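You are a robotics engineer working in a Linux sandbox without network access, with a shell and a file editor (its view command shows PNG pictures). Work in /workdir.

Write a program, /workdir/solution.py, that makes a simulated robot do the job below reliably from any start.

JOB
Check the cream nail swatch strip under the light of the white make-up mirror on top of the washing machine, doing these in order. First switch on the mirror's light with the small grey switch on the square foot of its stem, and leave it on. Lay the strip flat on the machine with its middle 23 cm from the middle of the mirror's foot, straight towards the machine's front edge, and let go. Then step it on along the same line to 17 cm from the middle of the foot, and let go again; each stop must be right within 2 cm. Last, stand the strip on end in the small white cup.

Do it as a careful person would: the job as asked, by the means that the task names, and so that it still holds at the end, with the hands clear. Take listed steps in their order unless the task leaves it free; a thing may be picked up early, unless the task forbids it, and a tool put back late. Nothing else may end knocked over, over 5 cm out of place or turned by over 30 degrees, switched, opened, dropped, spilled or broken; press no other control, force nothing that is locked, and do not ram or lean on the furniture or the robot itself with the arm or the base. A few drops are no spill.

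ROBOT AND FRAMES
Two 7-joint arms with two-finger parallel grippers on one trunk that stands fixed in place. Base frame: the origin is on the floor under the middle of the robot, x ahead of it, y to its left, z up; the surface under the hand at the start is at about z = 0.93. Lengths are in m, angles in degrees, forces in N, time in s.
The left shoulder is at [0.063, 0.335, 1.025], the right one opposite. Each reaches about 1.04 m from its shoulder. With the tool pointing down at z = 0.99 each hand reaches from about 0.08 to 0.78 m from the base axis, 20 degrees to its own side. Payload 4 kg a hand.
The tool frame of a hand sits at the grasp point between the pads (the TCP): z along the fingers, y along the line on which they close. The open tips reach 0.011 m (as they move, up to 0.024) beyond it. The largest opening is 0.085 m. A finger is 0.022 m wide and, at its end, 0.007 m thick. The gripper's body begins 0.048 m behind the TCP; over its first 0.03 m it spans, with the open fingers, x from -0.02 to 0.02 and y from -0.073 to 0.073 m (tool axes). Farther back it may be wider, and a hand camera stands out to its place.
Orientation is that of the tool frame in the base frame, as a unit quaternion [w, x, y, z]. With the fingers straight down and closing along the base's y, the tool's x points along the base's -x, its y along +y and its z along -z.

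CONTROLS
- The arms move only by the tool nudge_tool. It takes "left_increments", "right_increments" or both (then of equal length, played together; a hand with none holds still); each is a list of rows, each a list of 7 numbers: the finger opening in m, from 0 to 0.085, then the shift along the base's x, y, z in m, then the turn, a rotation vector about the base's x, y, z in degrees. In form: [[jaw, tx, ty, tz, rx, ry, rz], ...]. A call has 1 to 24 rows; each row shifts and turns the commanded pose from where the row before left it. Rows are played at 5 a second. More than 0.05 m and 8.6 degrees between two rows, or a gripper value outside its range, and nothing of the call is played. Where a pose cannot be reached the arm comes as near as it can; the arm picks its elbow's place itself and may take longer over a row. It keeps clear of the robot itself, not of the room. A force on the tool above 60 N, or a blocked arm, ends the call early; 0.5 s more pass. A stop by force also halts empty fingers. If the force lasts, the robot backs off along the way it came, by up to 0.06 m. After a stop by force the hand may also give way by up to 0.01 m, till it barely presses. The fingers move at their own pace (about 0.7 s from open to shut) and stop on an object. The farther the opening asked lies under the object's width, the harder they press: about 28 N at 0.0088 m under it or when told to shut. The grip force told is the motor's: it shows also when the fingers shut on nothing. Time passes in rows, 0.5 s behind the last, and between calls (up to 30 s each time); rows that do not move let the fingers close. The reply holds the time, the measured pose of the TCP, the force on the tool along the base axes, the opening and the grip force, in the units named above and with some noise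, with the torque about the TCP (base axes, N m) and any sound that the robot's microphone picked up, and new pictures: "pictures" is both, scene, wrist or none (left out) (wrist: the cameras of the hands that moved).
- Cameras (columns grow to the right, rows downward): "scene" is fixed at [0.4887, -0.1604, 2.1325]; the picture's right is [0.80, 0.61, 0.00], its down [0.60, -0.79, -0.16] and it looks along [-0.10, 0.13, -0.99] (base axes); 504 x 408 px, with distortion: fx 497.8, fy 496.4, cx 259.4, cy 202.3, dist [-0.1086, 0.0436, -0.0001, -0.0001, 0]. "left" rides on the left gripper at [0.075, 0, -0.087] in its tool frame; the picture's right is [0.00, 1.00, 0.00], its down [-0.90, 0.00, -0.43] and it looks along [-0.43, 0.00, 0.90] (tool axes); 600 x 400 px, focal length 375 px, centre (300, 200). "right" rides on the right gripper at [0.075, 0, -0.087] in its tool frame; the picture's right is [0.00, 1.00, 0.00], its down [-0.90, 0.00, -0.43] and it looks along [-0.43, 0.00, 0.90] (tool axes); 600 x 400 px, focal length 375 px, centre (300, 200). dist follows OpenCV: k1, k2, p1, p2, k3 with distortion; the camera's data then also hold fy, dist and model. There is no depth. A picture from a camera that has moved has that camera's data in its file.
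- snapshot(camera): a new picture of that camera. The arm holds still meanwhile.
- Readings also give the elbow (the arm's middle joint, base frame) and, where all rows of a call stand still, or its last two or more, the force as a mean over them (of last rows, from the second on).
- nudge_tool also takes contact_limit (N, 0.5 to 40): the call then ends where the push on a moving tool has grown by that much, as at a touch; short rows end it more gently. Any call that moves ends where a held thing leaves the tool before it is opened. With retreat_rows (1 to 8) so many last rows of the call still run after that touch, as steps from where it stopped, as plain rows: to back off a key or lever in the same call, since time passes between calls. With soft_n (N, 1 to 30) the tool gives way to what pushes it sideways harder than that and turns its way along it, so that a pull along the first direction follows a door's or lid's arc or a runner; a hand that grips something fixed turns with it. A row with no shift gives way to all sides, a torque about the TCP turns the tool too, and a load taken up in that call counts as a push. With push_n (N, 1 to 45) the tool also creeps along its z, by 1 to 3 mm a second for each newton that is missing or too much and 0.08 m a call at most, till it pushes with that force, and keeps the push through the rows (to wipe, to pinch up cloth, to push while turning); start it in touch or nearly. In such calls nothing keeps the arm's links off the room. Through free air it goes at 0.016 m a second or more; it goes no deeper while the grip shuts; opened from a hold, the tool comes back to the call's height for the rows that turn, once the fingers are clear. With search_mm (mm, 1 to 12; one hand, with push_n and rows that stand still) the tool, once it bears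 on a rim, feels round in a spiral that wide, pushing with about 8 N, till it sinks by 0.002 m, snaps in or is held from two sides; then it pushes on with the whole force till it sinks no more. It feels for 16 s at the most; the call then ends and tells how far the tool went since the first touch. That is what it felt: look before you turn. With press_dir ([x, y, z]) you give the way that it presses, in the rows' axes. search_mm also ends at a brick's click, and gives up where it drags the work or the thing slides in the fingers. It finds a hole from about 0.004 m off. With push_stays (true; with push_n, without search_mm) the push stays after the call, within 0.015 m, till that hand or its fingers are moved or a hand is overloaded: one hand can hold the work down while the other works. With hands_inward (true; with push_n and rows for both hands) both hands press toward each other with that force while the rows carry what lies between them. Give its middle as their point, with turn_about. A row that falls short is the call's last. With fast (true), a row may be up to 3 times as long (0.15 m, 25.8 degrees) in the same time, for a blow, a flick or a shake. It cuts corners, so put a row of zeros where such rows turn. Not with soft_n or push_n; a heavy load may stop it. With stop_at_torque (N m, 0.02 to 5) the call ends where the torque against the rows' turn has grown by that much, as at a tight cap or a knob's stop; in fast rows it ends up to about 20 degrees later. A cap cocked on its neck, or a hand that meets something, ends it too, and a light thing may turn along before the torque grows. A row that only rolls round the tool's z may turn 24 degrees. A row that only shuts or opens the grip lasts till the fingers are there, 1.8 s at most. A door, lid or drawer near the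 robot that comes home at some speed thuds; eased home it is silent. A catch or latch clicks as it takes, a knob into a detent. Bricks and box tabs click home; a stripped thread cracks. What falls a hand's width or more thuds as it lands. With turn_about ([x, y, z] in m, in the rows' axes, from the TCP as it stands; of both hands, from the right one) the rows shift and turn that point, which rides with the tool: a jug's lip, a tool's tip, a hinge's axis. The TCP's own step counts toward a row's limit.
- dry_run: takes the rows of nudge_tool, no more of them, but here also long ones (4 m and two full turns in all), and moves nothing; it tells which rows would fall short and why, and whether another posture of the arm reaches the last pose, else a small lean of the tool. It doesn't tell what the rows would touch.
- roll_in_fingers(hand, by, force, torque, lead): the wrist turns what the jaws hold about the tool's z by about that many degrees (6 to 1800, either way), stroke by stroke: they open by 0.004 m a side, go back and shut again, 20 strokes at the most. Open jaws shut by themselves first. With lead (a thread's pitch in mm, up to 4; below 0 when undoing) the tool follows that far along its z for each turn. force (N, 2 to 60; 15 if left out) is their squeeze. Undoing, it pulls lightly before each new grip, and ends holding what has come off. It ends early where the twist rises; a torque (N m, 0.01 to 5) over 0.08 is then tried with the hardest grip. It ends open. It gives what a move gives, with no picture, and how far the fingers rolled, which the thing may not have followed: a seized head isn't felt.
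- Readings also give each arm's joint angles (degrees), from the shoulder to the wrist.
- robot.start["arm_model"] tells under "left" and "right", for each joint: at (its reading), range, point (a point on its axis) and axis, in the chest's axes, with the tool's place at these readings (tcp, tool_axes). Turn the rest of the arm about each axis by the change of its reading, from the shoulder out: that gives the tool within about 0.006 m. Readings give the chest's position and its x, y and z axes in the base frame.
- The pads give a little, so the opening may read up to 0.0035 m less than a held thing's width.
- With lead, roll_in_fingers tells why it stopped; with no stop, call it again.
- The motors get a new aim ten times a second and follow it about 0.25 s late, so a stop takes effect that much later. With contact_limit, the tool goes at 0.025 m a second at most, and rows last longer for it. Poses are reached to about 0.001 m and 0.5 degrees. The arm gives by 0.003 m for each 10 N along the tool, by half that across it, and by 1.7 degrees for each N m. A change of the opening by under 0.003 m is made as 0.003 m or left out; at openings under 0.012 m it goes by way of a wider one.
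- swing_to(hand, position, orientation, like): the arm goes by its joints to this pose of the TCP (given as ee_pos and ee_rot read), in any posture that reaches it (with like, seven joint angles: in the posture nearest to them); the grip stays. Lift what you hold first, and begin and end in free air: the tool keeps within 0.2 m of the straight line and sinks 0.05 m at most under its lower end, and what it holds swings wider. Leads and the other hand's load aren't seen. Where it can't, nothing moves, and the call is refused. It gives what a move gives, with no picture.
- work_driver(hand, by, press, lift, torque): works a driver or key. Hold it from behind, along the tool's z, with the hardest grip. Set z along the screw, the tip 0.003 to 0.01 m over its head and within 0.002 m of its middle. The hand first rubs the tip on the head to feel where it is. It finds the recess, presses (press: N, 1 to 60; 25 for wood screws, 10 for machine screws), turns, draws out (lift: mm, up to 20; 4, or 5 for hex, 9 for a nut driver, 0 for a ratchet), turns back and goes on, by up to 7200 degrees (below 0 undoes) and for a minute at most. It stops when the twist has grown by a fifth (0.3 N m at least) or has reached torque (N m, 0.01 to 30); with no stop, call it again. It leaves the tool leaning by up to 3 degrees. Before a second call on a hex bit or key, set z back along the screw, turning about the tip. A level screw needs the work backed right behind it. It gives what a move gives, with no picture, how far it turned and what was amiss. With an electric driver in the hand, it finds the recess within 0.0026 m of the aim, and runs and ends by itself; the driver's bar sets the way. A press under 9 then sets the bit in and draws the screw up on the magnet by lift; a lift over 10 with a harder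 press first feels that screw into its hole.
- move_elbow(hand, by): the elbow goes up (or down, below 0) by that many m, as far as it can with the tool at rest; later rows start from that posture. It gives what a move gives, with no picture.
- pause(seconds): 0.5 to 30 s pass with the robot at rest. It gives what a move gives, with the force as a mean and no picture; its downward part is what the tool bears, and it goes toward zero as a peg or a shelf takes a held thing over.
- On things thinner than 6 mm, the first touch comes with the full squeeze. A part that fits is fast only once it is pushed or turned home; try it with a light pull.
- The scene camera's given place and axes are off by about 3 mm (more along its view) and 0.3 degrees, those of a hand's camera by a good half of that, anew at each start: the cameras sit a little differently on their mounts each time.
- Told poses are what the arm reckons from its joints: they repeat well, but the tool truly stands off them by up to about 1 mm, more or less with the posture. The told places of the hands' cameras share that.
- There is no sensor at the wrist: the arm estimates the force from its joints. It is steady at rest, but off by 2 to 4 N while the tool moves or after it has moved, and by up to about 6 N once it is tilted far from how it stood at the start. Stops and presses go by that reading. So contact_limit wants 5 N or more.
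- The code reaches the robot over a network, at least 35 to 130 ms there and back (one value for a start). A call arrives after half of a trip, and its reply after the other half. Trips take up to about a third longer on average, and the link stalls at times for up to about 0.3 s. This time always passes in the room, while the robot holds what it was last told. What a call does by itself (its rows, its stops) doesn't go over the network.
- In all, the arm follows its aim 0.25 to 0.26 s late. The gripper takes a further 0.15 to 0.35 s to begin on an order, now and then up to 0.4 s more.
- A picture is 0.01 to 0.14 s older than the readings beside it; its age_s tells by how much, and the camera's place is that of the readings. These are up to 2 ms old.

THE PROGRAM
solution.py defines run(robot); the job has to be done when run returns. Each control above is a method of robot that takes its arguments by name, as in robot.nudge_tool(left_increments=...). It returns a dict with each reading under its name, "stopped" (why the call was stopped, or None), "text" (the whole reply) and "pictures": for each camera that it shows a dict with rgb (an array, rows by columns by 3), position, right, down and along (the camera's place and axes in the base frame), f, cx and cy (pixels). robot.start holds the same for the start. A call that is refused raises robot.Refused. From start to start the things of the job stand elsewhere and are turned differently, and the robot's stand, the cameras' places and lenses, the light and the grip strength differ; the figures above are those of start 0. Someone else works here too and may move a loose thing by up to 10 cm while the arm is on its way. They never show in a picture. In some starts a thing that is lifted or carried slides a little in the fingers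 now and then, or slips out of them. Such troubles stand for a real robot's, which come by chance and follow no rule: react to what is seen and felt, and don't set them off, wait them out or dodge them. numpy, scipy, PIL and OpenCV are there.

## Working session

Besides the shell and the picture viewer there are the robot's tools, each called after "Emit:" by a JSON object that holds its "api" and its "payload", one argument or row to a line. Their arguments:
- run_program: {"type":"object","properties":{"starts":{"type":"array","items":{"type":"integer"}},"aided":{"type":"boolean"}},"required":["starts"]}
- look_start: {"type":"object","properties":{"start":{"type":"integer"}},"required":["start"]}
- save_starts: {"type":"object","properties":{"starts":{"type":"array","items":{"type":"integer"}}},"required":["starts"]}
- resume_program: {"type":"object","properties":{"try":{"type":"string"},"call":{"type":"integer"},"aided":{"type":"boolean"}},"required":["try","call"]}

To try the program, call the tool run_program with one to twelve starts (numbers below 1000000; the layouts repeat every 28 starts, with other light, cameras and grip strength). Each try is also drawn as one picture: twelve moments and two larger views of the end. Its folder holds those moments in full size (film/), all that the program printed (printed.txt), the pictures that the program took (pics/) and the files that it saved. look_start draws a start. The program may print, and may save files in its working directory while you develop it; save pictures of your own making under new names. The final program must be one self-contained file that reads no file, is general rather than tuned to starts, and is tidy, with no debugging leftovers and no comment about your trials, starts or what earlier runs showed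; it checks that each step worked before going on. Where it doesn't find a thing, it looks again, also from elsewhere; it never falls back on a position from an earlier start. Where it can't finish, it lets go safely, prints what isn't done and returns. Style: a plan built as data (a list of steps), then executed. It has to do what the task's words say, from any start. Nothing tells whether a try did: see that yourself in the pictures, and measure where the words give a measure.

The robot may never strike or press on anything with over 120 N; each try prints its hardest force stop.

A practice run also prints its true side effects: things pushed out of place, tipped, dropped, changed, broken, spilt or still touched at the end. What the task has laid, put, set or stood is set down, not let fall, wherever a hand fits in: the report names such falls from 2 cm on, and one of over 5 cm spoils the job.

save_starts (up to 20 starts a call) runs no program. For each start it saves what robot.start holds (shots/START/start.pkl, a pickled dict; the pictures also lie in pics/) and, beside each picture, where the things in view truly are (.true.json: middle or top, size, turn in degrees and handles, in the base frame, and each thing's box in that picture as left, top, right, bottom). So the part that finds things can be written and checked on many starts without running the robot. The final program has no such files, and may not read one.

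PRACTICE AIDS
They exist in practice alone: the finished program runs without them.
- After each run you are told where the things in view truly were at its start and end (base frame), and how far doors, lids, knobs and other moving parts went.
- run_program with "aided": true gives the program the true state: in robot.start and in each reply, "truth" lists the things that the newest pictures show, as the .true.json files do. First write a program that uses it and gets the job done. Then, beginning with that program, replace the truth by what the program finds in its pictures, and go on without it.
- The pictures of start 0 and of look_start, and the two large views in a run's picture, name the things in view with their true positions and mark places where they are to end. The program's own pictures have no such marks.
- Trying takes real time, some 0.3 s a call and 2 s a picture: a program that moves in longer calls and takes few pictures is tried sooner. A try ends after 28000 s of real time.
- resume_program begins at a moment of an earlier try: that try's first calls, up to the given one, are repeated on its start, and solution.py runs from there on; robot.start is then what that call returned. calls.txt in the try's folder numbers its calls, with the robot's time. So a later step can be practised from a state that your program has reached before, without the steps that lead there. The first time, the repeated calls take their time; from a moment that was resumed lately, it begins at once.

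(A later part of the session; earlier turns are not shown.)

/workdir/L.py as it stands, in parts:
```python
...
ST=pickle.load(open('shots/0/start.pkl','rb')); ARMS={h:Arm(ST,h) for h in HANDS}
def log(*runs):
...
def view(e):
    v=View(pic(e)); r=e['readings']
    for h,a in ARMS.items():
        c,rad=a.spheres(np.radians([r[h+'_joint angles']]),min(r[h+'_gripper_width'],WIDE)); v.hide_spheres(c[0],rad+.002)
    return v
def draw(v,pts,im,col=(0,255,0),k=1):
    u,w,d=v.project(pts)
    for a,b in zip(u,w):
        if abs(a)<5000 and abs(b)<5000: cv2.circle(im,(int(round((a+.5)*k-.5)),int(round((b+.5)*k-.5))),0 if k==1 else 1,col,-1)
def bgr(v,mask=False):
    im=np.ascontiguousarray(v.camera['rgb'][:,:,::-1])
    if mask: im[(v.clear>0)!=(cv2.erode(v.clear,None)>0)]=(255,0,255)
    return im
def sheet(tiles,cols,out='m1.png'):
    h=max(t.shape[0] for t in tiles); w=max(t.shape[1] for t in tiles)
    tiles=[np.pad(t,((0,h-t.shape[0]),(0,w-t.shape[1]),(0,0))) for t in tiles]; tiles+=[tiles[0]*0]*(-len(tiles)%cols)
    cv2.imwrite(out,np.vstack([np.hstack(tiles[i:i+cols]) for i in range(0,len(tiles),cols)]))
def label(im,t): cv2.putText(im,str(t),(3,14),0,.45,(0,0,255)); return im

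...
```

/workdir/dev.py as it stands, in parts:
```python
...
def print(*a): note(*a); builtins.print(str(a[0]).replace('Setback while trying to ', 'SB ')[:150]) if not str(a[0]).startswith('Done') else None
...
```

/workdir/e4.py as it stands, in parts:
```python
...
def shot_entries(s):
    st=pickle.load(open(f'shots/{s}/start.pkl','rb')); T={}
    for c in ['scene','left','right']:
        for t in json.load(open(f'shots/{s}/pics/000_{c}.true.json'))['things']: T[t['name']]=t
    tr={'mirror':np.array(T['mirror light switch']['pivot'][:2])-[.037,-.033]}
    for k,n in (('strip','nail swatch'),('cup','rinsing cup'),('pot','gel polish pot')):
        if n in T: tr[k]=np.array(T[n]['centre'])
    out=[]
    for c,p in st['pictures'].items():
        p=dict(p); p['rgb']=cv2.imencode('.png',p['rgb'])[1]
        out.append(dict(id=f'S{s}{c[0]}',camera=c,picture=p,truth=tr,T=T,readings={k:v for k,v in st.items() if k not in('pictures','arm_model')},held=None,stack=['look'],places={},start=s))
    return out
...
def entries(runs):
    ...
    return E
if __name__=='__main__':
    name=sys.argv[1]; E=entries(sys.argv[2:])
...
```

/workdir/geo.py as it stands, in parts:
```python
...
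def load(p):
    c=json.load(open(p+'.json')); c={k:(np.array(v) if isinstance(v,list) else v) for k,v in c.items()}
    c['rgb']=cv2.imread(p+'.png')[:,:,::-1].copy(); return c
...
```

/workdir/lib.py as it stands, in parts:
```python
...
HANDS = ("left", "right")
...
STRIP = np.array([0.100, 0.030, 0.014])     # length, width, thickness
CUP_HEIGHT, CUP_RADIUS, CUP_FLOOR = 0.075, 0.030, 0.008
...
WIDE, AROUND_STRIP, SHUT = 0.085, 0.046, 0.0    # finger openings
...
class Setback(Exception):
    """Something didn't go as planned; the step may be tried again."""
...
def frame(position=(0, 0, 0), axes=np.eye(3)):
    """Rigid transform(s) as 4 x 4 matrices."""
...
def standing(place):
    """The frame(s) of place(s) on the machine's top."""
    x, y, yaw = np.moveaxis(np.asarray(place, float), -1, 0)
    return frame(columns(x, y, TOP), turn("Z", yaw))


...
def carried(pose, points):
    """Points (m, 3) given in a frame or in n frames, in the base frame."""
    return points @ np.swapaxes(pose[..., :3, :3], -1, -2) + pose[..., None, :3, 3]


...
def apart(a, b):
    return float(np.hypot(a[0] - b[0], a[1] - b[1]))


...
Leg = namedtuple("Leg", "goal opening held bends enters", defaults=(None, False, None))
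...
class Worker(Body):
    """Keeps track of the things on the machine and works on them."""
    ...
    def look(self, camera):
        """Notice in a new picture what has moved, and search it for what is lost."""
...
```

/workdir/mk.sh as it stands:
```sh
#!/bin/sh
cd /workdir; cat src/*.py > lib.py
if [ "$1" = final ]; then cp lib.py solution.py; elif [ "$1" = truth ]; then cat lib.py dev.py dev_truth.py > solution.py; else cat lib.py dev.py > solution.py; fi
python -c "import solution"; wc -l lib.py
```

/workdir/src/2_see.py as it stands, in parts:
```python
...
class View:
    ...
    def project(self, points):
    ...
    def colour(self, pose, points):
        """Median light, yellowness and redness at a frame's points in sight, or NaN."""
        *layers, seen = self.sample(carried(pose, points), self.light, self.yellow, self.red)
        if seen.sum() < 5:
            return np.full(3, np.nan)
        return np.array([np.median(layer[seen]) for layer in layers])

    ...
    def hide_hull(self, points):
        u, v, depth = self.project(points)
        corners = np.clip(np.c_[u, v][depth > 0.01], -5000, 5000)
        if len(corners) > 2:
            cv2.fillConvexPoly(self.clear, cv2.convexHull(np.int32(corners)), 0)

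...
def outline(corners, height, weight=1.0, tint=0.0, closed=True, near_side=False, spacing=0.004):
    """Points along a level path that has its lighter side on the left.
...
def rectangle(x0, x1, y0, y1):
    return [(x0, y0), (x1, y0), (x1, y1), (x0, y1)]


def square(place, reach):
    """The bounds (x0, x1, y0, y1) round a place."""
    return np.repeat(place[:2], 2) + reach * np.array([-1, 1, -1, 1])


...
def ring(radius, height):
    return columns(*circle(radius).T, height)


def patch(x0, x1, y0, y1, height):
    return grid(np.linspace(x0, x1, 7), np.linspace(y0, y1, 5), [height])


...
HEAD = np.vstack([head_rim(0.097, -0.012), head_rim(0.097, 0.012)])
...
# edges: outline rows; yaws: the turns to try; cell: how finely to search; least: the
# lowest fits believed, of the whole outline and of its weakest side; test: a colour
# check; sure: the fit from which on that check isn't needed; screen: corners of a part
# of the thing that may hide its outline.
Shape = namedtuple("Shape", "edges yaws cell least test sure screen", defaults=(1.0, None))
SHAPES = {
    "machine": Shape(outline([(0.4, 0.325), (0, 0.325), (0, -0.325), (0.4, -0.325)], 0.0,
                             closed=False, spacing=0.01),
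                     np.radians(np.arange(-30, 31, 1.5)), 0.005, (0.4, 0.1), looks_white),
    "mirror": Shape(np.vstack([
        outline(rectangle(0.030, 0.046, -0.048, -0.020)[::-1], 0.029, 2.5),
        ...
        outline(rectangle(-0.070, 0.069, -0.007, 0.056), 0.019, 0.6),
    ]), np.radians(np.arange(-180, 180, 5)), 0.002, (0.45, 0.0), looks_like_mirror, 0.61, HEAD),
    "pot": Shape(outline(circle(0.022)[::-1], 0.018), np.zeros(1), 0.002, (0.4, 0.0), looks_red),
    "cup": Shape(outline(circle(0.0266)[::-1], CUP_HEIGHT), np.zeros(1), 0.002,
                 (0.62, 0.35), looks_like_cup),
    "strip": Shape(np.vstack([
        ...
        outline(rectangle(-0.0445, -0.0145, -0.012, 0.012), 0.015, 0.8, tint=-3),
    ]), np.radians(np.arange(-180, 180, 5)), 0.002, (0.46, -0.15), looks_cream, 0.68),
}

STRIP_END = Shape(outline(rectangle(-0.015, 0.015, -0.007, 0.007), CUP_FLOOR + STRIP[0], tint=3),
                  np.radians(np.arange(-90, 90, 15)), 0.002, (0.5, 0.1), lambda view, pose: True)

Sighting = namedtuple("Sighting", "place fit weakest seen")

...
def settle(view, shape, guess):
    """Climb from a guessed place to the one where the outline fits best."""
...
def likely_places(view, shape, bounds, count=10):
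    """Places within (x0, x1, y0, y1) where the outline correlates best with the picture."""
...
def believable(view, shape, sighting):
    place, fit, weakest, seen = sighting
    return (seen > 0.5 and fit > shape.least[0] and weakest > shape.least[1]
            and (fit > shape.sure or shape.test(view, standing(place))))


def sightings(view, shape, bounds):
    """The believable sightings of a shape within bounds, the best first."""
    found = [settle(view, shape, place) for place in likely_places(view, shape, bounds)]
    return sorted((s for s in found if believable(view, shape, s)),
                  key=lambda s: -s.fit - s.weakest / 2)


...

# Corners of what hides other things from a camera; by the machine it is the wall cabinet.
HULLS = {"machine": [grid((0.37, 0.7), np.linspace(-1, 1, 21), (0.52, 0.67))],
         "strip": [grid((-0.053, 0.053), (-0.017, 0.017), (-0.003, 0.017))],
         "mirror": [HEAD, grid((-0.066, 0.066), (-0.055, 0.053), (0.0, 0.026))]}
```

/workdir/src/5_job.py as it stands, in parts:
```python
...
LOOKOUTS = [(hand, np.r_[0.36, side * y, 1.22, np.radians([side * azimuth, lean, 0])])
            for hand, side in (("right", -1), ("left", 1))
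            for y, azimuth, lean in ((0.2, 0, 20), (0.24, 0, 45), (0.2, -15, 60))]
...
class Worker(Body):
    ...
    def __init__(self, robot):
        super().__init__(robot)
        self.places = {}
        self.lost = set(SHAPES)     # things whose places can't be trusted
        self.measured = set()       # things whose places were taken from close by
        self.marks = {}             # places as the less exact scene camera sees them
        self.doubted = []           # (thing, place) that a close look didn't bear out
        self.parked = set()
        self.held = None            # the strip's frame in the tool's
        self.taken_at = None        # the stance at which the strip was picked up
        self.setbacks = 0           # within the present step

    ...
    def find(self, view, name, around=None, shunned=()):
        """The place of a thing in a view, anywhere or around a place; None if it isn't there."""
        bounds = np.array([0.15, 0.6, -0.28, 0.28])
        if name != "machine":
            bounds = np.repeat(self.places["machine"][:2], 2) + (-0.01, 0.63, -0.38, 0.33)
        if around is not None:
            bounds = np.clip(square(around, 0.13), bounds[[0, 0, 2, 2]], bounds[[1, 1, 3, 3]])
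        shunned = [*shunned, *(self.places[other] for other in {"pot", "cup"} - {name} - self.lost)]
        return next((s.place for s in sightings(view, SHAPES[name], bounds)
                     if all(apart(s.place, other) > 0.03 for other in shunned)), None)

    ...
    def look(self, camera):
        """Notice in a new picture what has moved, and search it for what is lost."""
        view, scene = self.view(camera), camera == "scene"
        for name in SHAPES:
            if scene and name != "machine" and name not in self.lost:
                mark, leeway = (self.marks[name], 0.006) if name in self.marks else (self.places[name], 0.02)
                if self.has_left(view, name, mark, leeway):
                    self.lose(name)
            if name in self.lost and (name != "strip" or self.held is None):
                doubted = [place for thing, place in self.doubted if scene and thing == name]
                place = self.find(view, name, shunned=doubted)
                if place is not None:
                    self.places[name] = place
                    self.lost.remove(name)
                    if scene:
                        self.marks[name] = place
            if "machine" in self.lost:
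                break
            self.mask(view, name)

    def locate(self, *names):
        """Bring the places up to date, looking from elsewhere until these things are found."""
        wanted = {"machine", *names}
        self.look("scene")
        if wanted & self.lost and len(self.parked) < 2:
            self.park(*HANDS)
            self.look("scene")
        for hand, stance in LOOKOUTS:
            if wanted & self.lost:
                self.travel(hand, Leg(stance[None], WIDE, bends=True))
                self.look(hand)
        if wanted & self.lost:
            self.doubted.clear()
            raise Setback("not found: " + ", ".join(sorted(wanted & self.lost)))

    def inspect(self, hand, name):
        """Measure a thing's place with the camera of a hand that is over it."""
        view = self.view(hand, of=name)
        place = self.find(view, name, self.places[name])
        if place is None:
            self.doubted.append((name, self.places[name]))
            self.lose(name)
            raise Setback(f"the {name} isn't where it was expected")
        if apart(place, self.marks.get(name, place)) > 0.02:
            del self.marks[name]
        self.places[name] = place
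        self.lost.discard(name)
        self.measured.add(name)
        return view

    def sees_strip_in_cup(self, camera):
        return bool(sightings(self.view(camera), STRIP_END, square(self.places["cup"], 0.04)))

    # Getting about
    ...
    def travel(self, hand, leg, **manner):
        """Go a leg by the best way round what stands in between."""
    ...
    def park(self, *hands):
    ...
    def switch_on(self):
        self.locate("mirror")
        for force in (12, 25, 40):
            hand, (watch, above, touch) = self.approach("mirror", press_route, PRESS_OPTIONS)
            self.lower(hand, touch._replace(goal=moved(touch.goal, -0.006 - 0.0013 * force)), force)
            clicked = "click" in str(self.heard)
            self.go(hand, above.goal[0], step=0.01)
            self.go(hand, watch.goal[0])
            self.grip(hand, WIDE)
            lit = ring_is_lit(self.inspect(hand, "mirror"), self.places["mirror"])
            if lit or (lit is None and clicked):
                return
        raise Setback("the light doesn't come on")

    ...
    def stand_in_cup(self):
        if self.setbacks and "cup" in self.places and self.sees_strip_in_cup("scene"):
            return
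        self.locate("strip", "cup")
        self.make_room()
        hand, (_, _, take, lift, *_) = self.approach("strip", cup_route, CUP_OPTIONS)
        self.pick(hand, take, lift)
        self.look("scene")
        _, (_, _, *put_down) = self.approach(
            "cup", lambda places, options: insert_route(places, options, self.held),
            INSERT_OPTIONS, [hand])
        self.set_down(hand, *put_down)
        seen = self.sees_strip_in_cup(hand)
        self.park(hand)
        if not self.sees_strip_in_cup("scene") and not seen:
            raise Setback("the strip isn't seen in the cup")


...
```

```bash
cd /workdir && export OMP_NUM_THREADS=1 && cat > e10.py <<'E'
from L import *
import sys
# what the lookouts find when everything but the machine is lost
class R: start=ST
tiles=[]; good={}
for e in log(*sys.argv[1:]):
    if e['camera']=='scene' or '_run' not in e['stack'][-3:]: continue
    w=Worker(R); w.places={'machine':e['places']['machine']}; w.lost=set(SHAPES)-{'machine'}
    w.view=lambda c: view(e); w.look(e['camera']); v=view(e)
    for n in ('mirror','pot','cup','strip'):
        if n not in w.places: continue
        s=settle(v,SHAPES[n],w.places[n]); ref=e['truth'].get(n,e['places'].get(n))
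        if ref is not None and apart(s.place,ref)<.025: good.setdefault(n,[]).append(round(float(s.fit),2)); continue
        im=bgr(v,True); draw(v,carried(standing(s.place),SHAPES[n].edges[:,:3]),im); tiles.append(label(im,f"{e['id']} {n} {s.fit:.2f} {s.weakest:.2f} {s.seen:.2f}"))
        print(e['id'],n,s.place.round(3),'%.2f %.2f %.2f'%s[1:])
print({k:sorted(v) for k,v in good.items()})
if tiles: sheet(tiles,3,'m2.png')
E
python e10.py 10
```

```text
10/32:13 strip [ 0.334 -0.071 -1.565] 0.69 0.39 0.89
10/33:9 pot [0.622 0.297 0.   ] 0.48 0.28 1.00
10/33:13 cup [0.328 0.31  0.   ] 0.63 0.54 0.75
10/35:9 cup [0.628 0.268 0.   ] 0.63 0.65 0.66
{'strip': [0.49, 0.53, 0.55, 0.6, 0.65, 0.73, 0.73, 0.73, 0.74, 0.75, 0.78, 0.79, 0.79, 0.81], 'pot': [0.47, 0.58, 0.68, 0.72, 0.79, 0.82, 0.88, 0.9], 'mirror': [0.46, 0.49, 0.51, 0.56, 0.59], 'cup': [0.74, 0.79, 0.85, 0.85, 0.87, 0.87, 0.87, 0.87, 0.88, 0.89, 0.89]}
```

View /workdir/m2.png

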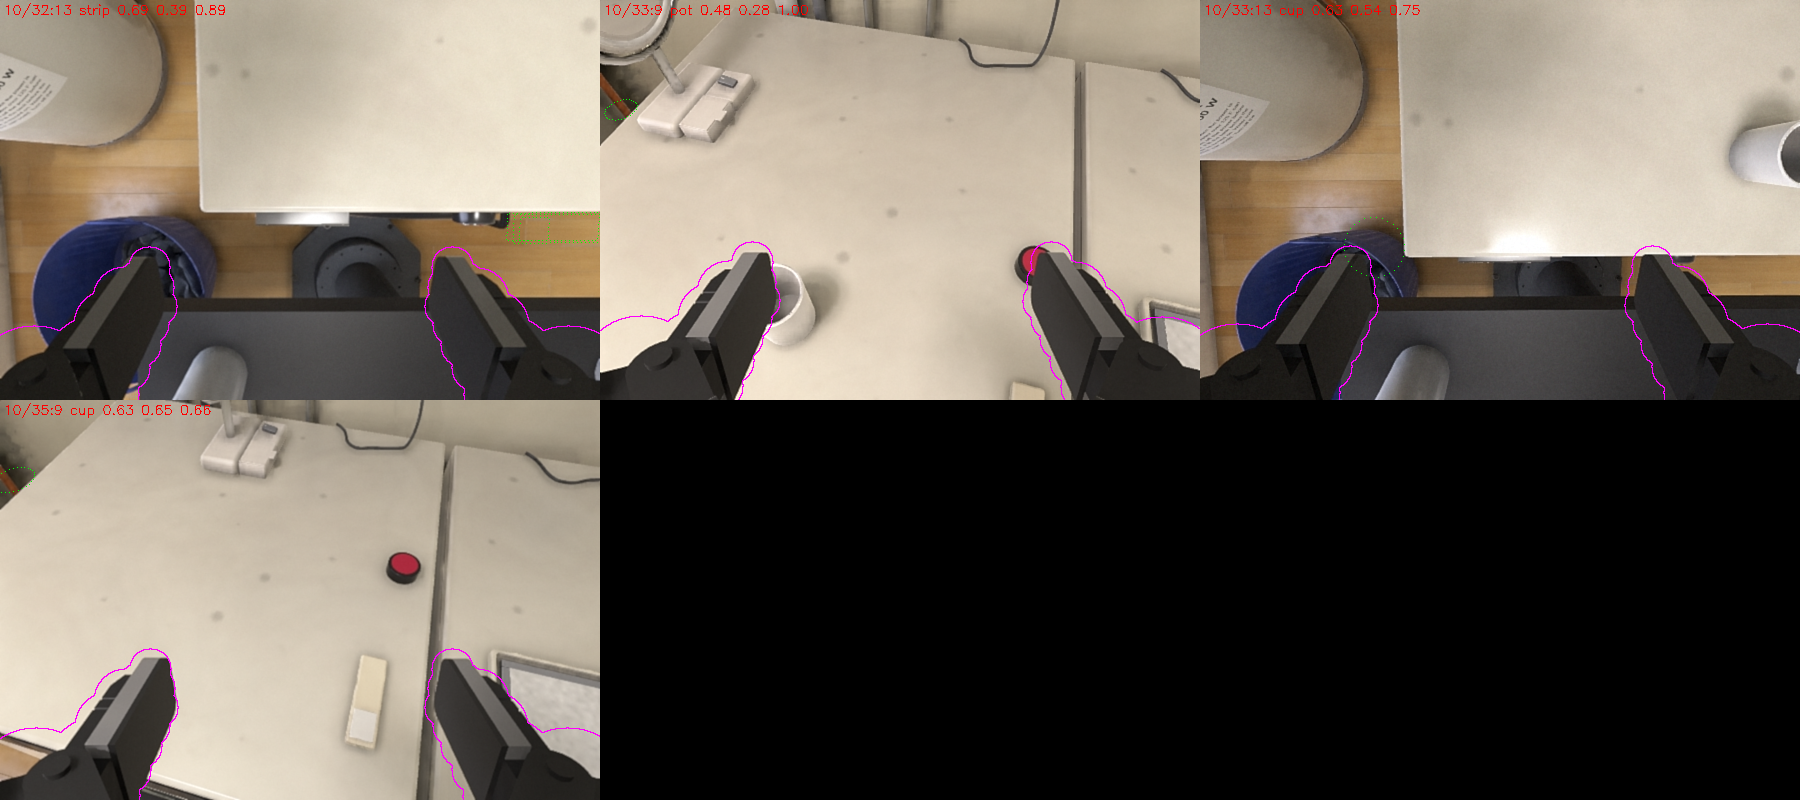

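```bash
cd /workdir && export OMP_NUM_THREADS=1 && python - <<'E'
def sub(f,a,b):
    s=open(f).read(); assert s.count(a)==1,(f,a,s.count(a)); open(f,'w').write(s.replace(a,b))
sub('src/2_see.py','(fit > shape.sure or','(weakest > shape.sure or')
sub('src/2_see.py','''# check; sure: the fit from which on that check isn't needed; screen: corners of a part
# of the thing that may hide its outline.''','''# check, which isn't needed where the weakest side fits better than sure; screen: corners
# of a part of the thing that may hide its outline.''')
sub('src/2_see.py','looks_like_mirror, 0.61, HEAD','looks_like_mirror, 0.58, HEAD')
sub('src/2_see.py','looks_cream, 0.68)','looks_cream, 0.58)')
sub('src/2_see.py','(0.62, 0.35), looks_like_cup','(0.67, 0.35), looks_like_cup')
sub('src/2_see.py','''    return sorted((s for s in found if believable(view, shape, s)),
                  key=lambda s: -s.fit - s.weakest / 2)''','''    inside = [s for s in found if (bounds[::2] < s.place[:2]).all() and (s.place[:2] < bounds[1::2]).all()]
    return sorted((s for s in inside if believable(view, shape, s)), key=lambda s: -s.fit - s.weakest / 2)''')
sub('src/5_job.py','(-0.01, 0.63, -0.38, 0.33)','(0.0, 0.63, -0.38, 0.315)')
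sub('src/5_job.py','(12, 25, 40)','(18, 28, 40)')
sub('src/5_job.py','''        self.doubted = []           # (thing, place) that a close look didn't bear out
''','''        self.finders = {}           # the cameras whose finds still await a close look
        self.doubted = []           # (camera, thing, place) that a close look didn't bear out
''')
sub('src/5_job.py','''                doubted = [place for thing, place in self.doubted if scene and thing == name]
                place = self.find(view, name, shunned=doubted)
                if place is not None:
                    self.places[name] = place
''','''                doubted = [doubt[2] for doubt in self.doubted if doubt[:2] == (camera, name)]
                place = self.find(view, name, shunned=doubted)
                if place is not None:
                    self.places[name], self.finders[name] = place, camera
''')
sub('src/5_job.py','''        place = self.find(view, name, self.places[name])
        if place is None:
            self.doubted.append((name, self.places[name]))
''','''        place, finder = self.find(view, name, self.places[name]), self.finders.pop(name, None)
        if place is None:
            self.doubted.append((finder, name, self.places[name]))
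''')
E
./mk.sh; python e10.py 10;  python e4.py strip 7 8 9 10 && python e5.py strip && python - <<'E'
import pickle,numpy as np
R=pickle.load(open('cand_strip.pkl','rb'))
F=sorted([r for rows in R for r in rows if r['d']>.075 and r['seen']>.5 and r['fit']>.46 and r['lying']],key=lambda r:-r['w'])
print([(r['id'],round(float(r['fit']),2),round(float(r['w']),2),r['place'].round(2).tolist()) for r in F[:8]])
E
```

```text
1102 lib.py
{'strip': [0.49, 0.53, 0.55, 0.6, 0.65, 0.73, 0.73, 0.73, 0.74, 0.75, 0.78, 0.79, 0.79, 0.81], 'pot': [0.47, 0.58, 0.68, 0.72, 0.79, 0.82, 0.88, 0.9], 'mirror': [0.46, 0.49, 0.51, 0.56, 0.59], 'cup': [0.74, 0.79, 0.85, 0.85, 0.87, 0.87, 0.87, 0.87, 0.88, 0.89, 0.89]}
571
scene 95 missed [('7/17:46', np.float64(0.61))]
 true pct fit/w [[0.49, 0.54, 0.63, 0.74], [0.08, 0.3, 0.47, 0.65]] test fails []
 lowest true: 9/30:29 0.49/0.28 s1.0 1; 9/34:47 0.63/0.08 s0.8 1; S6s 0.51/0.34 s0.9 1; S24s 0.55/0.30 s1.0 1; S7s 0.62/0.37 s0.8 1; 10/35:3 0.61/0.47 s1.0 1; 9/35:3 0.61/0.47 s1.0 1; 10/35:18 0.62/0.48 s1.0 1; 8/5:31 0.60/0.54 s0.7 1; 9/35:24 0.63/0.51 s1.0 1
 top false: S6s 0.80/0.83 s0.6 0; 9/36:59 0.62/0.52 s1.0 0; 9/36:14 0.59/0.53 s1.0 0; 8/21:45 0.61/0.49 s1.0 0; 8/21:118 0.65/0.39 s1.0 0; S21s 0.66/0.36 s0.9 1; 9/39:79 0.64/0.41 s1.0 0; 9/36:3 0.61/0.46 s1.0 0; 8/21:14 0.58/0.51 s1.0 0; S29s 0.70/0.25 s0.7 0
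 top false passing test: S21s 0.66/0.36 s0.9 1; S39s 0.61/0.13 s1.0 1; 9/39:24 0.60/0.10 s1.0 1; 8/21:23 0.54/0.17 s1.0 1; 9/39:79 0.60/0.04 s1.0 1; 9/39:3 0.59/0.06 s1.0 1; 9/39:69 0.60/0.04 s1.0 1; 8/21:88 0.52/0.18 s1.0 1
 err mean/sd [-1.69  1.29] [3.56 4.93]
hand 235 missed []
 true pct fit/w [[0.49, 0.54, 0.62, 0.8], [-0.17, 0.23, 0.44, 0.72]] test fails ['S12l', '7/22:18', '8/21:85']
 lowest true: 7/18:28 0.57/-0.10 s1.0 1; 8/21:21 0.49/0.15 s0.9 1; 9/34:19 0.66/-0.17 s1.0 1; 8/5:48 0.66/-0.09 s1.0 1; S19r 0.50/0.27 s1.0 1; 7/16:28 0.64/0.02 s1.0 1; 7/17:15 0.53/0.31 s1.0 1; S18l 0.51/0.42 s0.6 1; 10/27:15 0.53/0.43 s0.6 1; S29l 0.56/0.40 s1.0 1
 top false: 7/22:40 0.69/0.81 s0.5 0; S30r 0.69/0.76 s0.6 0; 9/39:36 0.65/0.65 s0.6 0; 10/33:13 0.65/0.32 s1.0 1; 10/27:13 0.59/0.44 s0.8 0; S21l 0.60/0.38 s1.0 1; 10/32:13 0.61/0.34 s1.0 1; S15r 0.61/0.34 s0.8 0; 8/0:63 0.60/0.30 s0.6 0; 10/27:32 0.55/0.34 s0.6 0
 top false passing test: 10/33:13 0.65/0.32 s1.0 1; 10/27:13 0.64/0.32 s1.0 1; S21l 0.60/0.38 s1.0 1; 10/32:13 0.61/0.34 s1.0 1; 10/33:13 0.54/0.35 s1.0 1; 9/37:69 0.63/0.18 s0.6 1; S21l 0.55/0.32 s1.0 1; 10/27:13 0.55/0.29 s1.0 1
 err mean/sd [-0.94  0.05] [1.54 1.78]
[('S6s', 0.8, 0.83, [0.48, -0.45, -0.02]), ('7/22:40', 0.69, 0.81, [0.28, 0.18, -1.52]), ('S30r', 0.69, 0.76, [0.46, -0.51, 3.12]), ('9/39:36', 0.65, 0.65, [0.49, -0.46, -3.14]), ('7/22:40', 0.64, 0.58, [0.28, 0.18, 1.58]), ('9/39:36', 0.64, 0.58, [0.49, -0.46, 0.01]), ('9/36:14', 0.59, 0.53, [0.58, 0.37, -3.02]), ('8/21:14', 0.58, 0.51, [0.45, 0.36, -3.16])]
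```

```bash
cd /workdir && export OMP_NUM_THREADS=1 && cat > e11.py <<'E'
from e4 import *
np.set_printoptions(precision=2,suppress=True,linewidth=200)
def work(e):
    if 'cup' not in e['truth'] or 'strip' not in e['truth']: return None
    inside=apart(e['truth']['cup'],e['truth']['strip'])<.02 and e['truth']['strip'][2]<1.0
    if e['camera']!='scene' and not inside and e['held'] is None: return None
    v=view(e); c=e['places'].get('cup',e['truth']['cup'])
    if e['held'] is not None and e['camera']!='scene':
        h=e['camera']; r=e['readings']; w,x,y,z=r[h+'_ee_rot']; v.hide_hull(carried(frame(r[h+'_ee_pos'],Rotation.from_quat([x,y,z,w]).as_matrix())@e['held'],*HULLS['strip']))
    S=[settle(v,STRIP_END,p) for p in likely_places(v,STRIP_END,square(c,.04))]
    S=[s for s in S if s.seen>.5]
    if not S: return None
    s=max(S,key=lambda s:(believable(v,STRIP_END,s),s.fit+s.weakest/2)); pose=standing(s.place)
    col=v.colour(pose,patch(-.01,.01,-.003,.003,.108))-v.colour(standing(np.r_[c[:2],0]),ring(.05,0))
    return e['id'],e['camera']=='scene',inside,s.fit,s.weakest,believable(v,STRIP_END,s),apart(s.place,c),col
if __name__=='__main__':
    with Pool(2) as p: R=[r for r in p.map(work,entries(sys.argv[1:]),8) if r]
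    for cam in (True,False):
        for ins in (True,False):
            A=sorted([r for r in R if r[1]==cam and r[2]==ins],key=lambda r:(r[3]+r[4]/2)*(1 if ins else -1))
            print('scene' if cam else 'hand','in' if ins else 'empty',len(A),'believed',sum(r[5] for r in A)); 
            for r in A[:6]: print('   ',r[0],'%.2f %.2f'%r[3:5],r[5],'%.3f'%r[6],r[7])
E
python e11.py 6 7 8 9 10
```

```text
scene in 21 believed 21
    6/3:95 0.79 0.66 True 0.007 [ 0.07  0.02 -0.01]
    9/31:81 0.79 0.67 True 0.007 [ 0.02  0.   -0.02]
    9/30:108 0.82 0.77 True 0.005 [ 0.07  0.01 -0.02]
    7/17:70 0.83 0.79 True 0.005 [ 0.06  0.01 -0.  ]
    9/36:73 0.83 0.80 True 0.005 [0.08 0.02 0.  ]
    9/38:73 0.87 0.75 True 0.012 [0.06 0.03 0.01]
scene empty 165 believed 76
    8/21:104 0.91 0.90 True 0.034 [ 0.09 -0.04 -0.02]
    7/2:29 0.76 0.73 True 0.025 [ 0.23 -0.05 -0.02]
    S14s 0.76 0.55 True 0.034 [-0.49  0.45  0.22]
    9/31:67 0.74 0.57 True 0.053 [-0.56  0.34  0.16]
    9/31:21 0.74 0.55 True 0.053 [-0.58  0.35  0.16]
    7/2:13 0.74 0.56 True 0.023 [ 0.14 -0.05 -0.02]
hand in 25 believed 23
    7/22:74 0.40 0.25 False 0.031 [-0.01  0.1   0.02]
    6/1:65 0.44 0.30 False 0.003 [0.29 0.04 0.01]
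    6/0:79 0.53 0.22 True 0.040 [0.07 0.04 0.03]
    6/4:77 0.50 0.29 True 0.010 [-0.09  0.04  0.03]
    8/0:80 0.55 0.33 True 0.001 [0.23 0.07 0.02]
    8/5:81 0.50 0.41 True 0.004 [0.22 0.01 0.  ]
hand empty 42 believed 20
    9/35:86 0.79 0.69 True 0.021 [0.18 0.14 0.07]
    6/3:82 0.72 0.57 True 0.045 [0.11 0.13 0.08]
    9/30:97 0.59 0.81 True 0.043 [ 0.31  0.02 -0.  ]
    7/16:63 0.70 0.54 True 0.051 [0.02 0.11 0.01]
    7/18:63 0.70 0.48 True 0.048 [nan nan nan]
    6/3:84 0.63 0.63 True 0.057 [1.05 0.01 0.01]
```

```bash
cd /workdir && export OMP_NUM_THREADS=1 && cat > e12.py <<'E'
from e4 import *
np.set_printoptions(precision=2,suppress=True,linewidth=200)
def work(e):
    if 'cup' not in e['truth'] or 'strip' not in e['truth'] or e['camera']!='scene': return None
    inside=apart(e['truth']['cup'],e['truth']['strip'])<.02 and e['truth']['strip'][2]<1.0
    v=view(e); c=settle(v,SHAPES['cup'],np.r_[e['truth']['cup'][:2],0]); c=max([c]+[settle(v,SHAPES['cup'],p) for p in likely_places(v,SHAPES['cup'],square(e['truth']['cup'],.02))[:3]],key=lambda s:s.fit)
    S=[settle(v,STRIP_END,p) for p in likely_places(v,STRIP_END,square(c.place,.04))]
    rim=v.colour(standing(c.place),ring(.029,CUP_HEIGHT)); rows=[]
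    for s in S:
        if s.seen<.5: continue
        col=v.colour(standing(s.place),patch(-.01,.01,-.003,.003,.108))-rim
        rows.append((e['id'],inside,s.fit,s.weakest,apart(s.place,c.place),col,c.fit))
    u,w,_=v.project(np.r_[c.place[:2],1.005][None]); u,w=int(u[0]),int(w[0])
    return rows,inside,cv2.resize(bgr(v)[max(w-24,0):w+24,max(u-24,0):u+24],(144,144),interpolation=cv2.INTER_CUBIC)
if __name__=='__main__':
    with Pool(2) as p: R=[r for r in p.map(work,entries(sys.argv[1:]),8) if r and r[0]]
    pickle.dump(R,open('incup.pkl','wb'))
    T=[max([r for r in rows if r[4]<.015],key=lambda r:r[2]) for rows,i,_ in R if i]
    print('true',np.percentile([[r[2],r[3],r[4]*1000,*r[5],r[6]] for r in T],[0,10,50,100],axis=0))
    F=sorted([r for rows,i,_ in R if not i for r in rows if r[2]>.5 and r[4]<.035 and .02<r[5][1]<.25],key=lambda r:-r[2]-r[3]/2)
    for r in F[:10]: print(r[0],'%.2f %.2f %.3f'%r[2:5],r[5])
    sheet([label(t,r[0][0]) for r,i,t in R if i][:10]+[label(t,r[0][0]) for r,i,t in R if not i][::9][:10],10,'m2.png')
E
python e12.py 6 7 8 9 10
```

```text
Traceback (most recent call last):
  File "/workdir/e12.py", line 18, in <module>
    T=[max([r for r in rows if r[4]<.015],key=lambda r:r[2]) for rows,i,_ in R if i]
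       ~~~^^^^^^^^^^^^^^^^^^^^^^^^^^^^^^^^^^^^^^^^^^^^^^^^^^
ValueError: max() iterable argument is empty
```

View /workdir/m2.png

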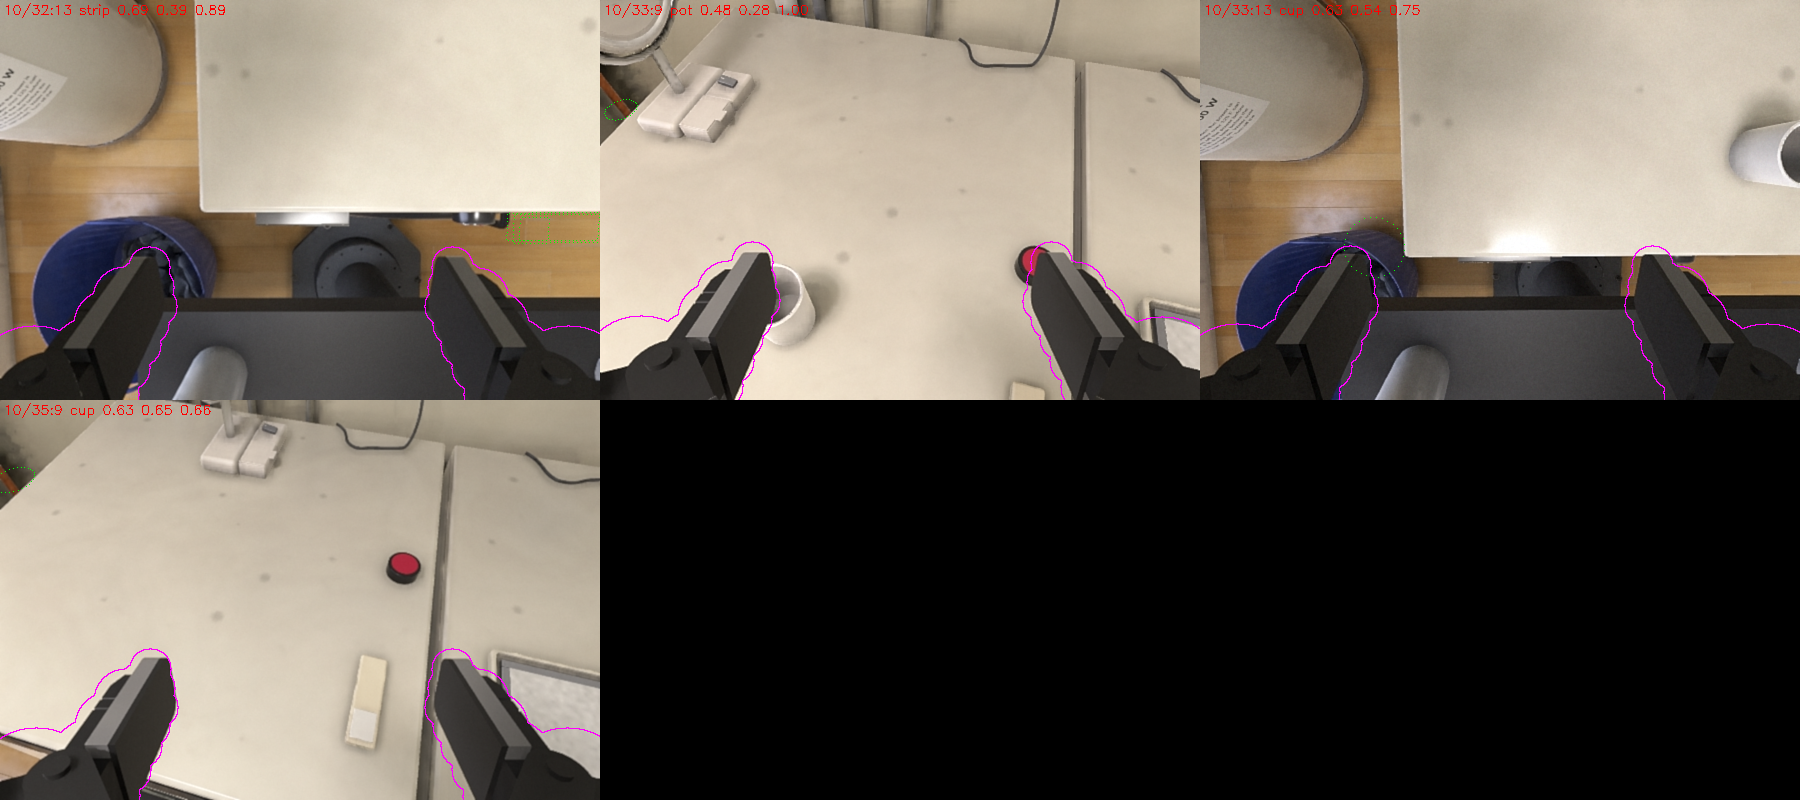

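```bash
cd /workdir && export OMP_NUM_THREADS=1 && cat > e13.py <<'E'
from L import *
np.set_printoptions(precision=2,suppress=True,linewidth=200)
R=pickle.load(open('incup.pkl','rb'))
T=[max(rows,key=lambda r:r[2]+r[3]/2-10*max(r[4]-.012,0)) for rows,i,_ in R if i]
for r in T: print(r[0],'%.2f %.2f %.3f'%r[2:5],r[5],'%.2f'%r[6])
F=sorted([r for rows,i,_ in R if not i for r in rows if r[2]>.5 and r[4]<.035 and .02<r[5][1]<.25],key=lambda r:-r[2]-r[3]/2)
print('false')
for r in F[:8]: print(r[0],'%.2f %.2f %.3f'%r[2:5],r[5],'%.2f'%r[6])
sheet([label(t,r[0][0]) for r,i,t in R if i][:20]+[label(t,r[0][0]) for r,i,t in R if not i][::15][:10],10,'m2.png')
E
python e13.py
```

```text
6/0:86 0.90 0.86 0.004 [0.14 0.06 0.02] 0.91
6/1:72 0.93 0.89 0.003 [0.2  0.05 0.01] 0.92
6/3:95 0.79 0.66 0.006 [ 0.14  0.04 -0.  ] 0.77
6/4:84 0.89 0.78 0.022 [0.07 0.06 0.01] 0.85
7/16:72 0.89 0.85 0.003 [0.21 0.06 0.02] 0.79
7/17:70 0.83 0.79 0.003 [0.22 0.05 0.01] 0.86
7/18:72 0.89 0.86 0.001 [0.17 0.06 0.01] 0.87
7/2:91 0.88 0.85 0.006 [0.2  0.06 0.01] 0.90
7/22:78 0.90 0.87 0.002 [0.2  0.07 0.02] 0.87
8/0:84 0.90 0.88 0.004 [0.18 0.06 0.02] 0.91
8/13:83 0.91 0.88 0.002 [0.12 0.07 0.02] 0.92
8/21:118 0.88 0.83 0.005 [ 0.23  0.01 -0.03] 0.92
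8/5:85 0.90 0.88 0.003 [ 0.16  0.03 -0.  ] 0.92
9/30:108 0.82 0.77 0.008 [ 0.03  0.03 -0.01] 0.87
9/31:81 0.79 0.67 0.005 [ 0.12  0.03 -0.02] 0.81
9/34:71 0.90 0.86 0.001 [0.12 0.06 0.01] 0.92
9/35:95 0.91 0.89 0.002 [0.21 0.06 0.01] 0.90
9/36:73 0.83 0.80 0.002 [0.29 0.04 0.01] 0.73
9/37:71 0.91 0.89 0.003 [0.15 0.07 0.02] 0.89
9/38:73 0.87 0.75 0.011 [0.19 0.06 0.02] 0.81
9/39:93 0.91 0.84 0.007 [0.17 0.06 0.02] 0.89
false
S16s 0.67 0.47 0.023 [-0.19  0.08  0.05] 0.82
7/2:49 0.59 0.49 0.035 [0.03 0.03 0.01] 0.91
S24s 0.52 0.60 0.019 [-0.6   0.05  0.03] 0.86
S2s 0.71 0.14 0.022 [0.11 0.02 0.  ] 0.91
8/21:14 0.69 0.19 0.030 [0.09 0.03 0.01] 0.83
S17s 0.57 0.32 0.033 [0.11 0.02 0.  ] 0.90
9/30:45 0.68 0.07 0.025 [0.08 0.03 0.  ] 0.91
9/30:45 0.68 0.05 0.025 [0.08 0.03 0.  ] 0.91
```

View /workdir/m2.png

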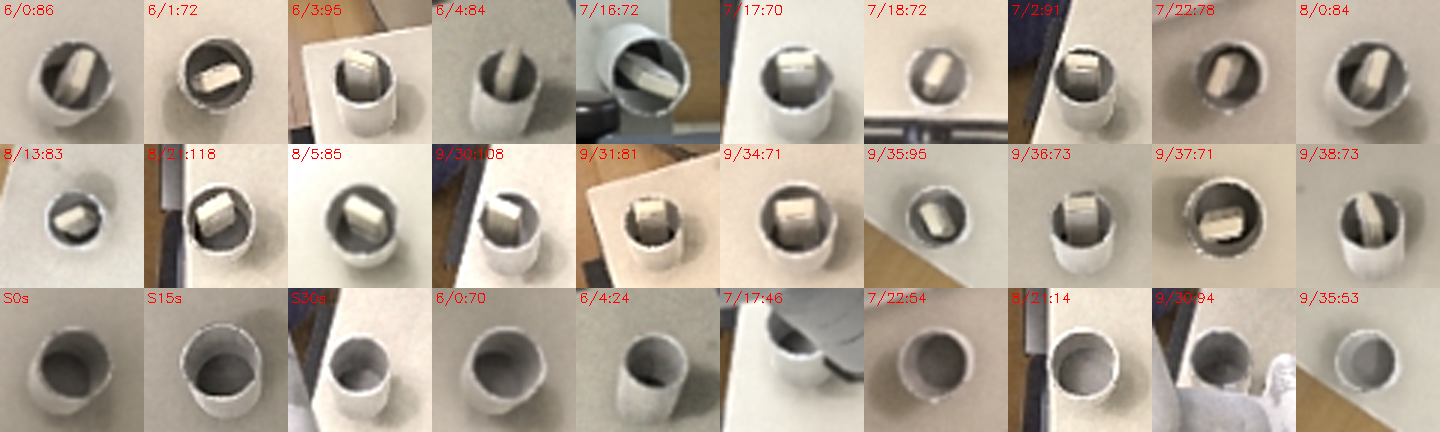

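```bash
cd /workdir && export OMP_NUM_THREADS=1 && python - <<'E'
def sub(f,a,b):
    s=open(f).read(); assert s.count(a)==1,(f,a,s.count(a)); open(f,'w').write(s.replace(a,b))
sub('src/2_see.py','''STRIP_END = Shape(outline(rectangle(-0.015, 0.015, -0.007, 0.007), CUP_FLOOR + STRIP[0], tint=3),
                  np.radians(np.arange(-90, 90, 15)), 0.002, (0.5, 0.1), lambda view, pose: True)

''','')
sub('src/2_see.py','''# Corners of what hides''','''def stands_in_cup(view, cup):
    """Whether the strip's end shows over the cup's opening, yellower than the rim."""
    height = CUP_FLOOR + STRIP[0]
    cup = settle(view, SHAPES["cup"], cup)
    rim = view.colour(standing(cup.place), ring(0.029, CUP_HEIGHT))

    def is_cream(view, pose):
        light, yellow, _ = view.colour(pose, patch(-0.01, 0.01, -0.003, 0.003, height)) - rim
        return light > -0.15 and 0 < yellow < 0.2

    end = Shape(outline(rectangle(-0.015, 0.015, -0.007, 0.007), height, tint=3),
                np.radians(np.arange(-90, 90, 15)), 0.002, (0.66, 0.45), is_cream)
    return cup.fit > 0.4 and bool(sightings(view, end, square(cup.place, 0.026)))


# Corners of what hides''')
sub('src/5_job.py','''    def locate(self, *names):
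        """Bring the places up to date, looking from elsewhere until these things are found."""
        wanted = {"machine", *names}
        self.look("scene")
        if wanted & self.lost and len(self.parked) < 2:
            self.park(*HANDS)
            self.look("scene")
        for hand, stance in LOOKOUTS:
            if wanted & self.lost:
                self.travel(hand, Leg(stance[None], WIDE, bends=True))
                self.look(hand)
        if wanted & self.lost:
            self.doubted.clear()
            raise Setback("not found: " + ", ".join(sorted(wanted & self.lost)))
''','''    def cameras(self):
        """The cameras to look through in turn, each with a new point of view."""
        yield "scene"
        if len(self.parked) < len(HANDS):
            self.park(*HANDS)
            yield "scene"
        for hand, stance in LOOKOUTS:
            self.travel(hand, Leg(stance[None], WIDE, bends=True))
            yield hand

    def locate(self, *names):
        """Bring the places up to date, looking from elsewhere until these things are found."""
        for camera in self.cameras():
            self.look(camera)
            missing = self.lost & {"machine", *names}
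            if not missing:
                return
        self.doubted.clear()
        raise Setback("not found: " + ", ".join(sorted(missing)))
''')
sub('src/5_job.py','''    def sees_strip_in_cup(self, camera):
        return bool(sightings(self.view(camera), STRIP_END, square(self.places["cup"], 0.04)))
''','''    def sees_strip_in_cup(self):
        return any(stands_in_cup(self.view(camera), self.places["cup"]) for camera in self.cameras())
''')
sub('src/5_job.py','''        if self.setbacks and "cup" in self.places and self.sees_strip_in_cup("scene"):
            return
        self.locate("strip", "cup")
''','''        self.locate("cup")
        if "strip" in self.lost:
            if self.setbacks and self.sees_strip_in_cup():
                return
            self.locate("strip")
''')
sub('src/5_job.py','''        seen = self.sees_strip_in_cup(hand)
        self.park(hand)
        if not self.sees_strip_in_cup("scene") and not seen:
''','''        self.park(hand)
        if not self.sees_strip_in_cup():
''')
E
./mk.sh; cat > e11.py <<'E'
from e4 import *
def work(e):
    if 'cup' not in e['truth'] or 'strip' not in e['truth'] or e['held'] is not None and e['camera']!='scene': return None
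    inside=apart(e['truth']['cup'],e['truth']['strip'])<.02 and e['truth']['strip'][2]<1.0
    return e['id'],e['camera']=='scene',inside,stands_in_cup(view(e),e['places'].get('cup',np.r_[e['truth']['cup'][:2],0]))
if __name__=='__main__':
    with Pool(2) as p: R=[r for r in p.map(work,entries(sys.argv[1:]),8) if r]
    for cam in (True,False):
        for ins in (True,False):
            A=[r for r in R if r[1]==cam and r[2]==ins]
            print('scene' if cam else 'hand','in' if ins else 'empty',len(A),'wrong',[r[0] for r in A if r[3]!=ins][:25])
E
python e11.py 6 7 8 9 10
```

```text
1120 lib.py
scene in 21 wrong []
scene empty 168 wrong ['7/2:29']
hand in 25 wrong ['6/0:79', '6/0:82', '6/1:65', '6/1:68', '6/3:88', '6/4:77', '6/4:80', '7/16:68', '7/17:66', '7/18:68', '7/2:87', '7/22:74', '8/0:80', '8/13:79', '8/21:114', '8/5:81', '9/30:104', '9/36:69', '9/37:69', '9/38:69', '9/39:89']
hand empty 387 wrong []
```

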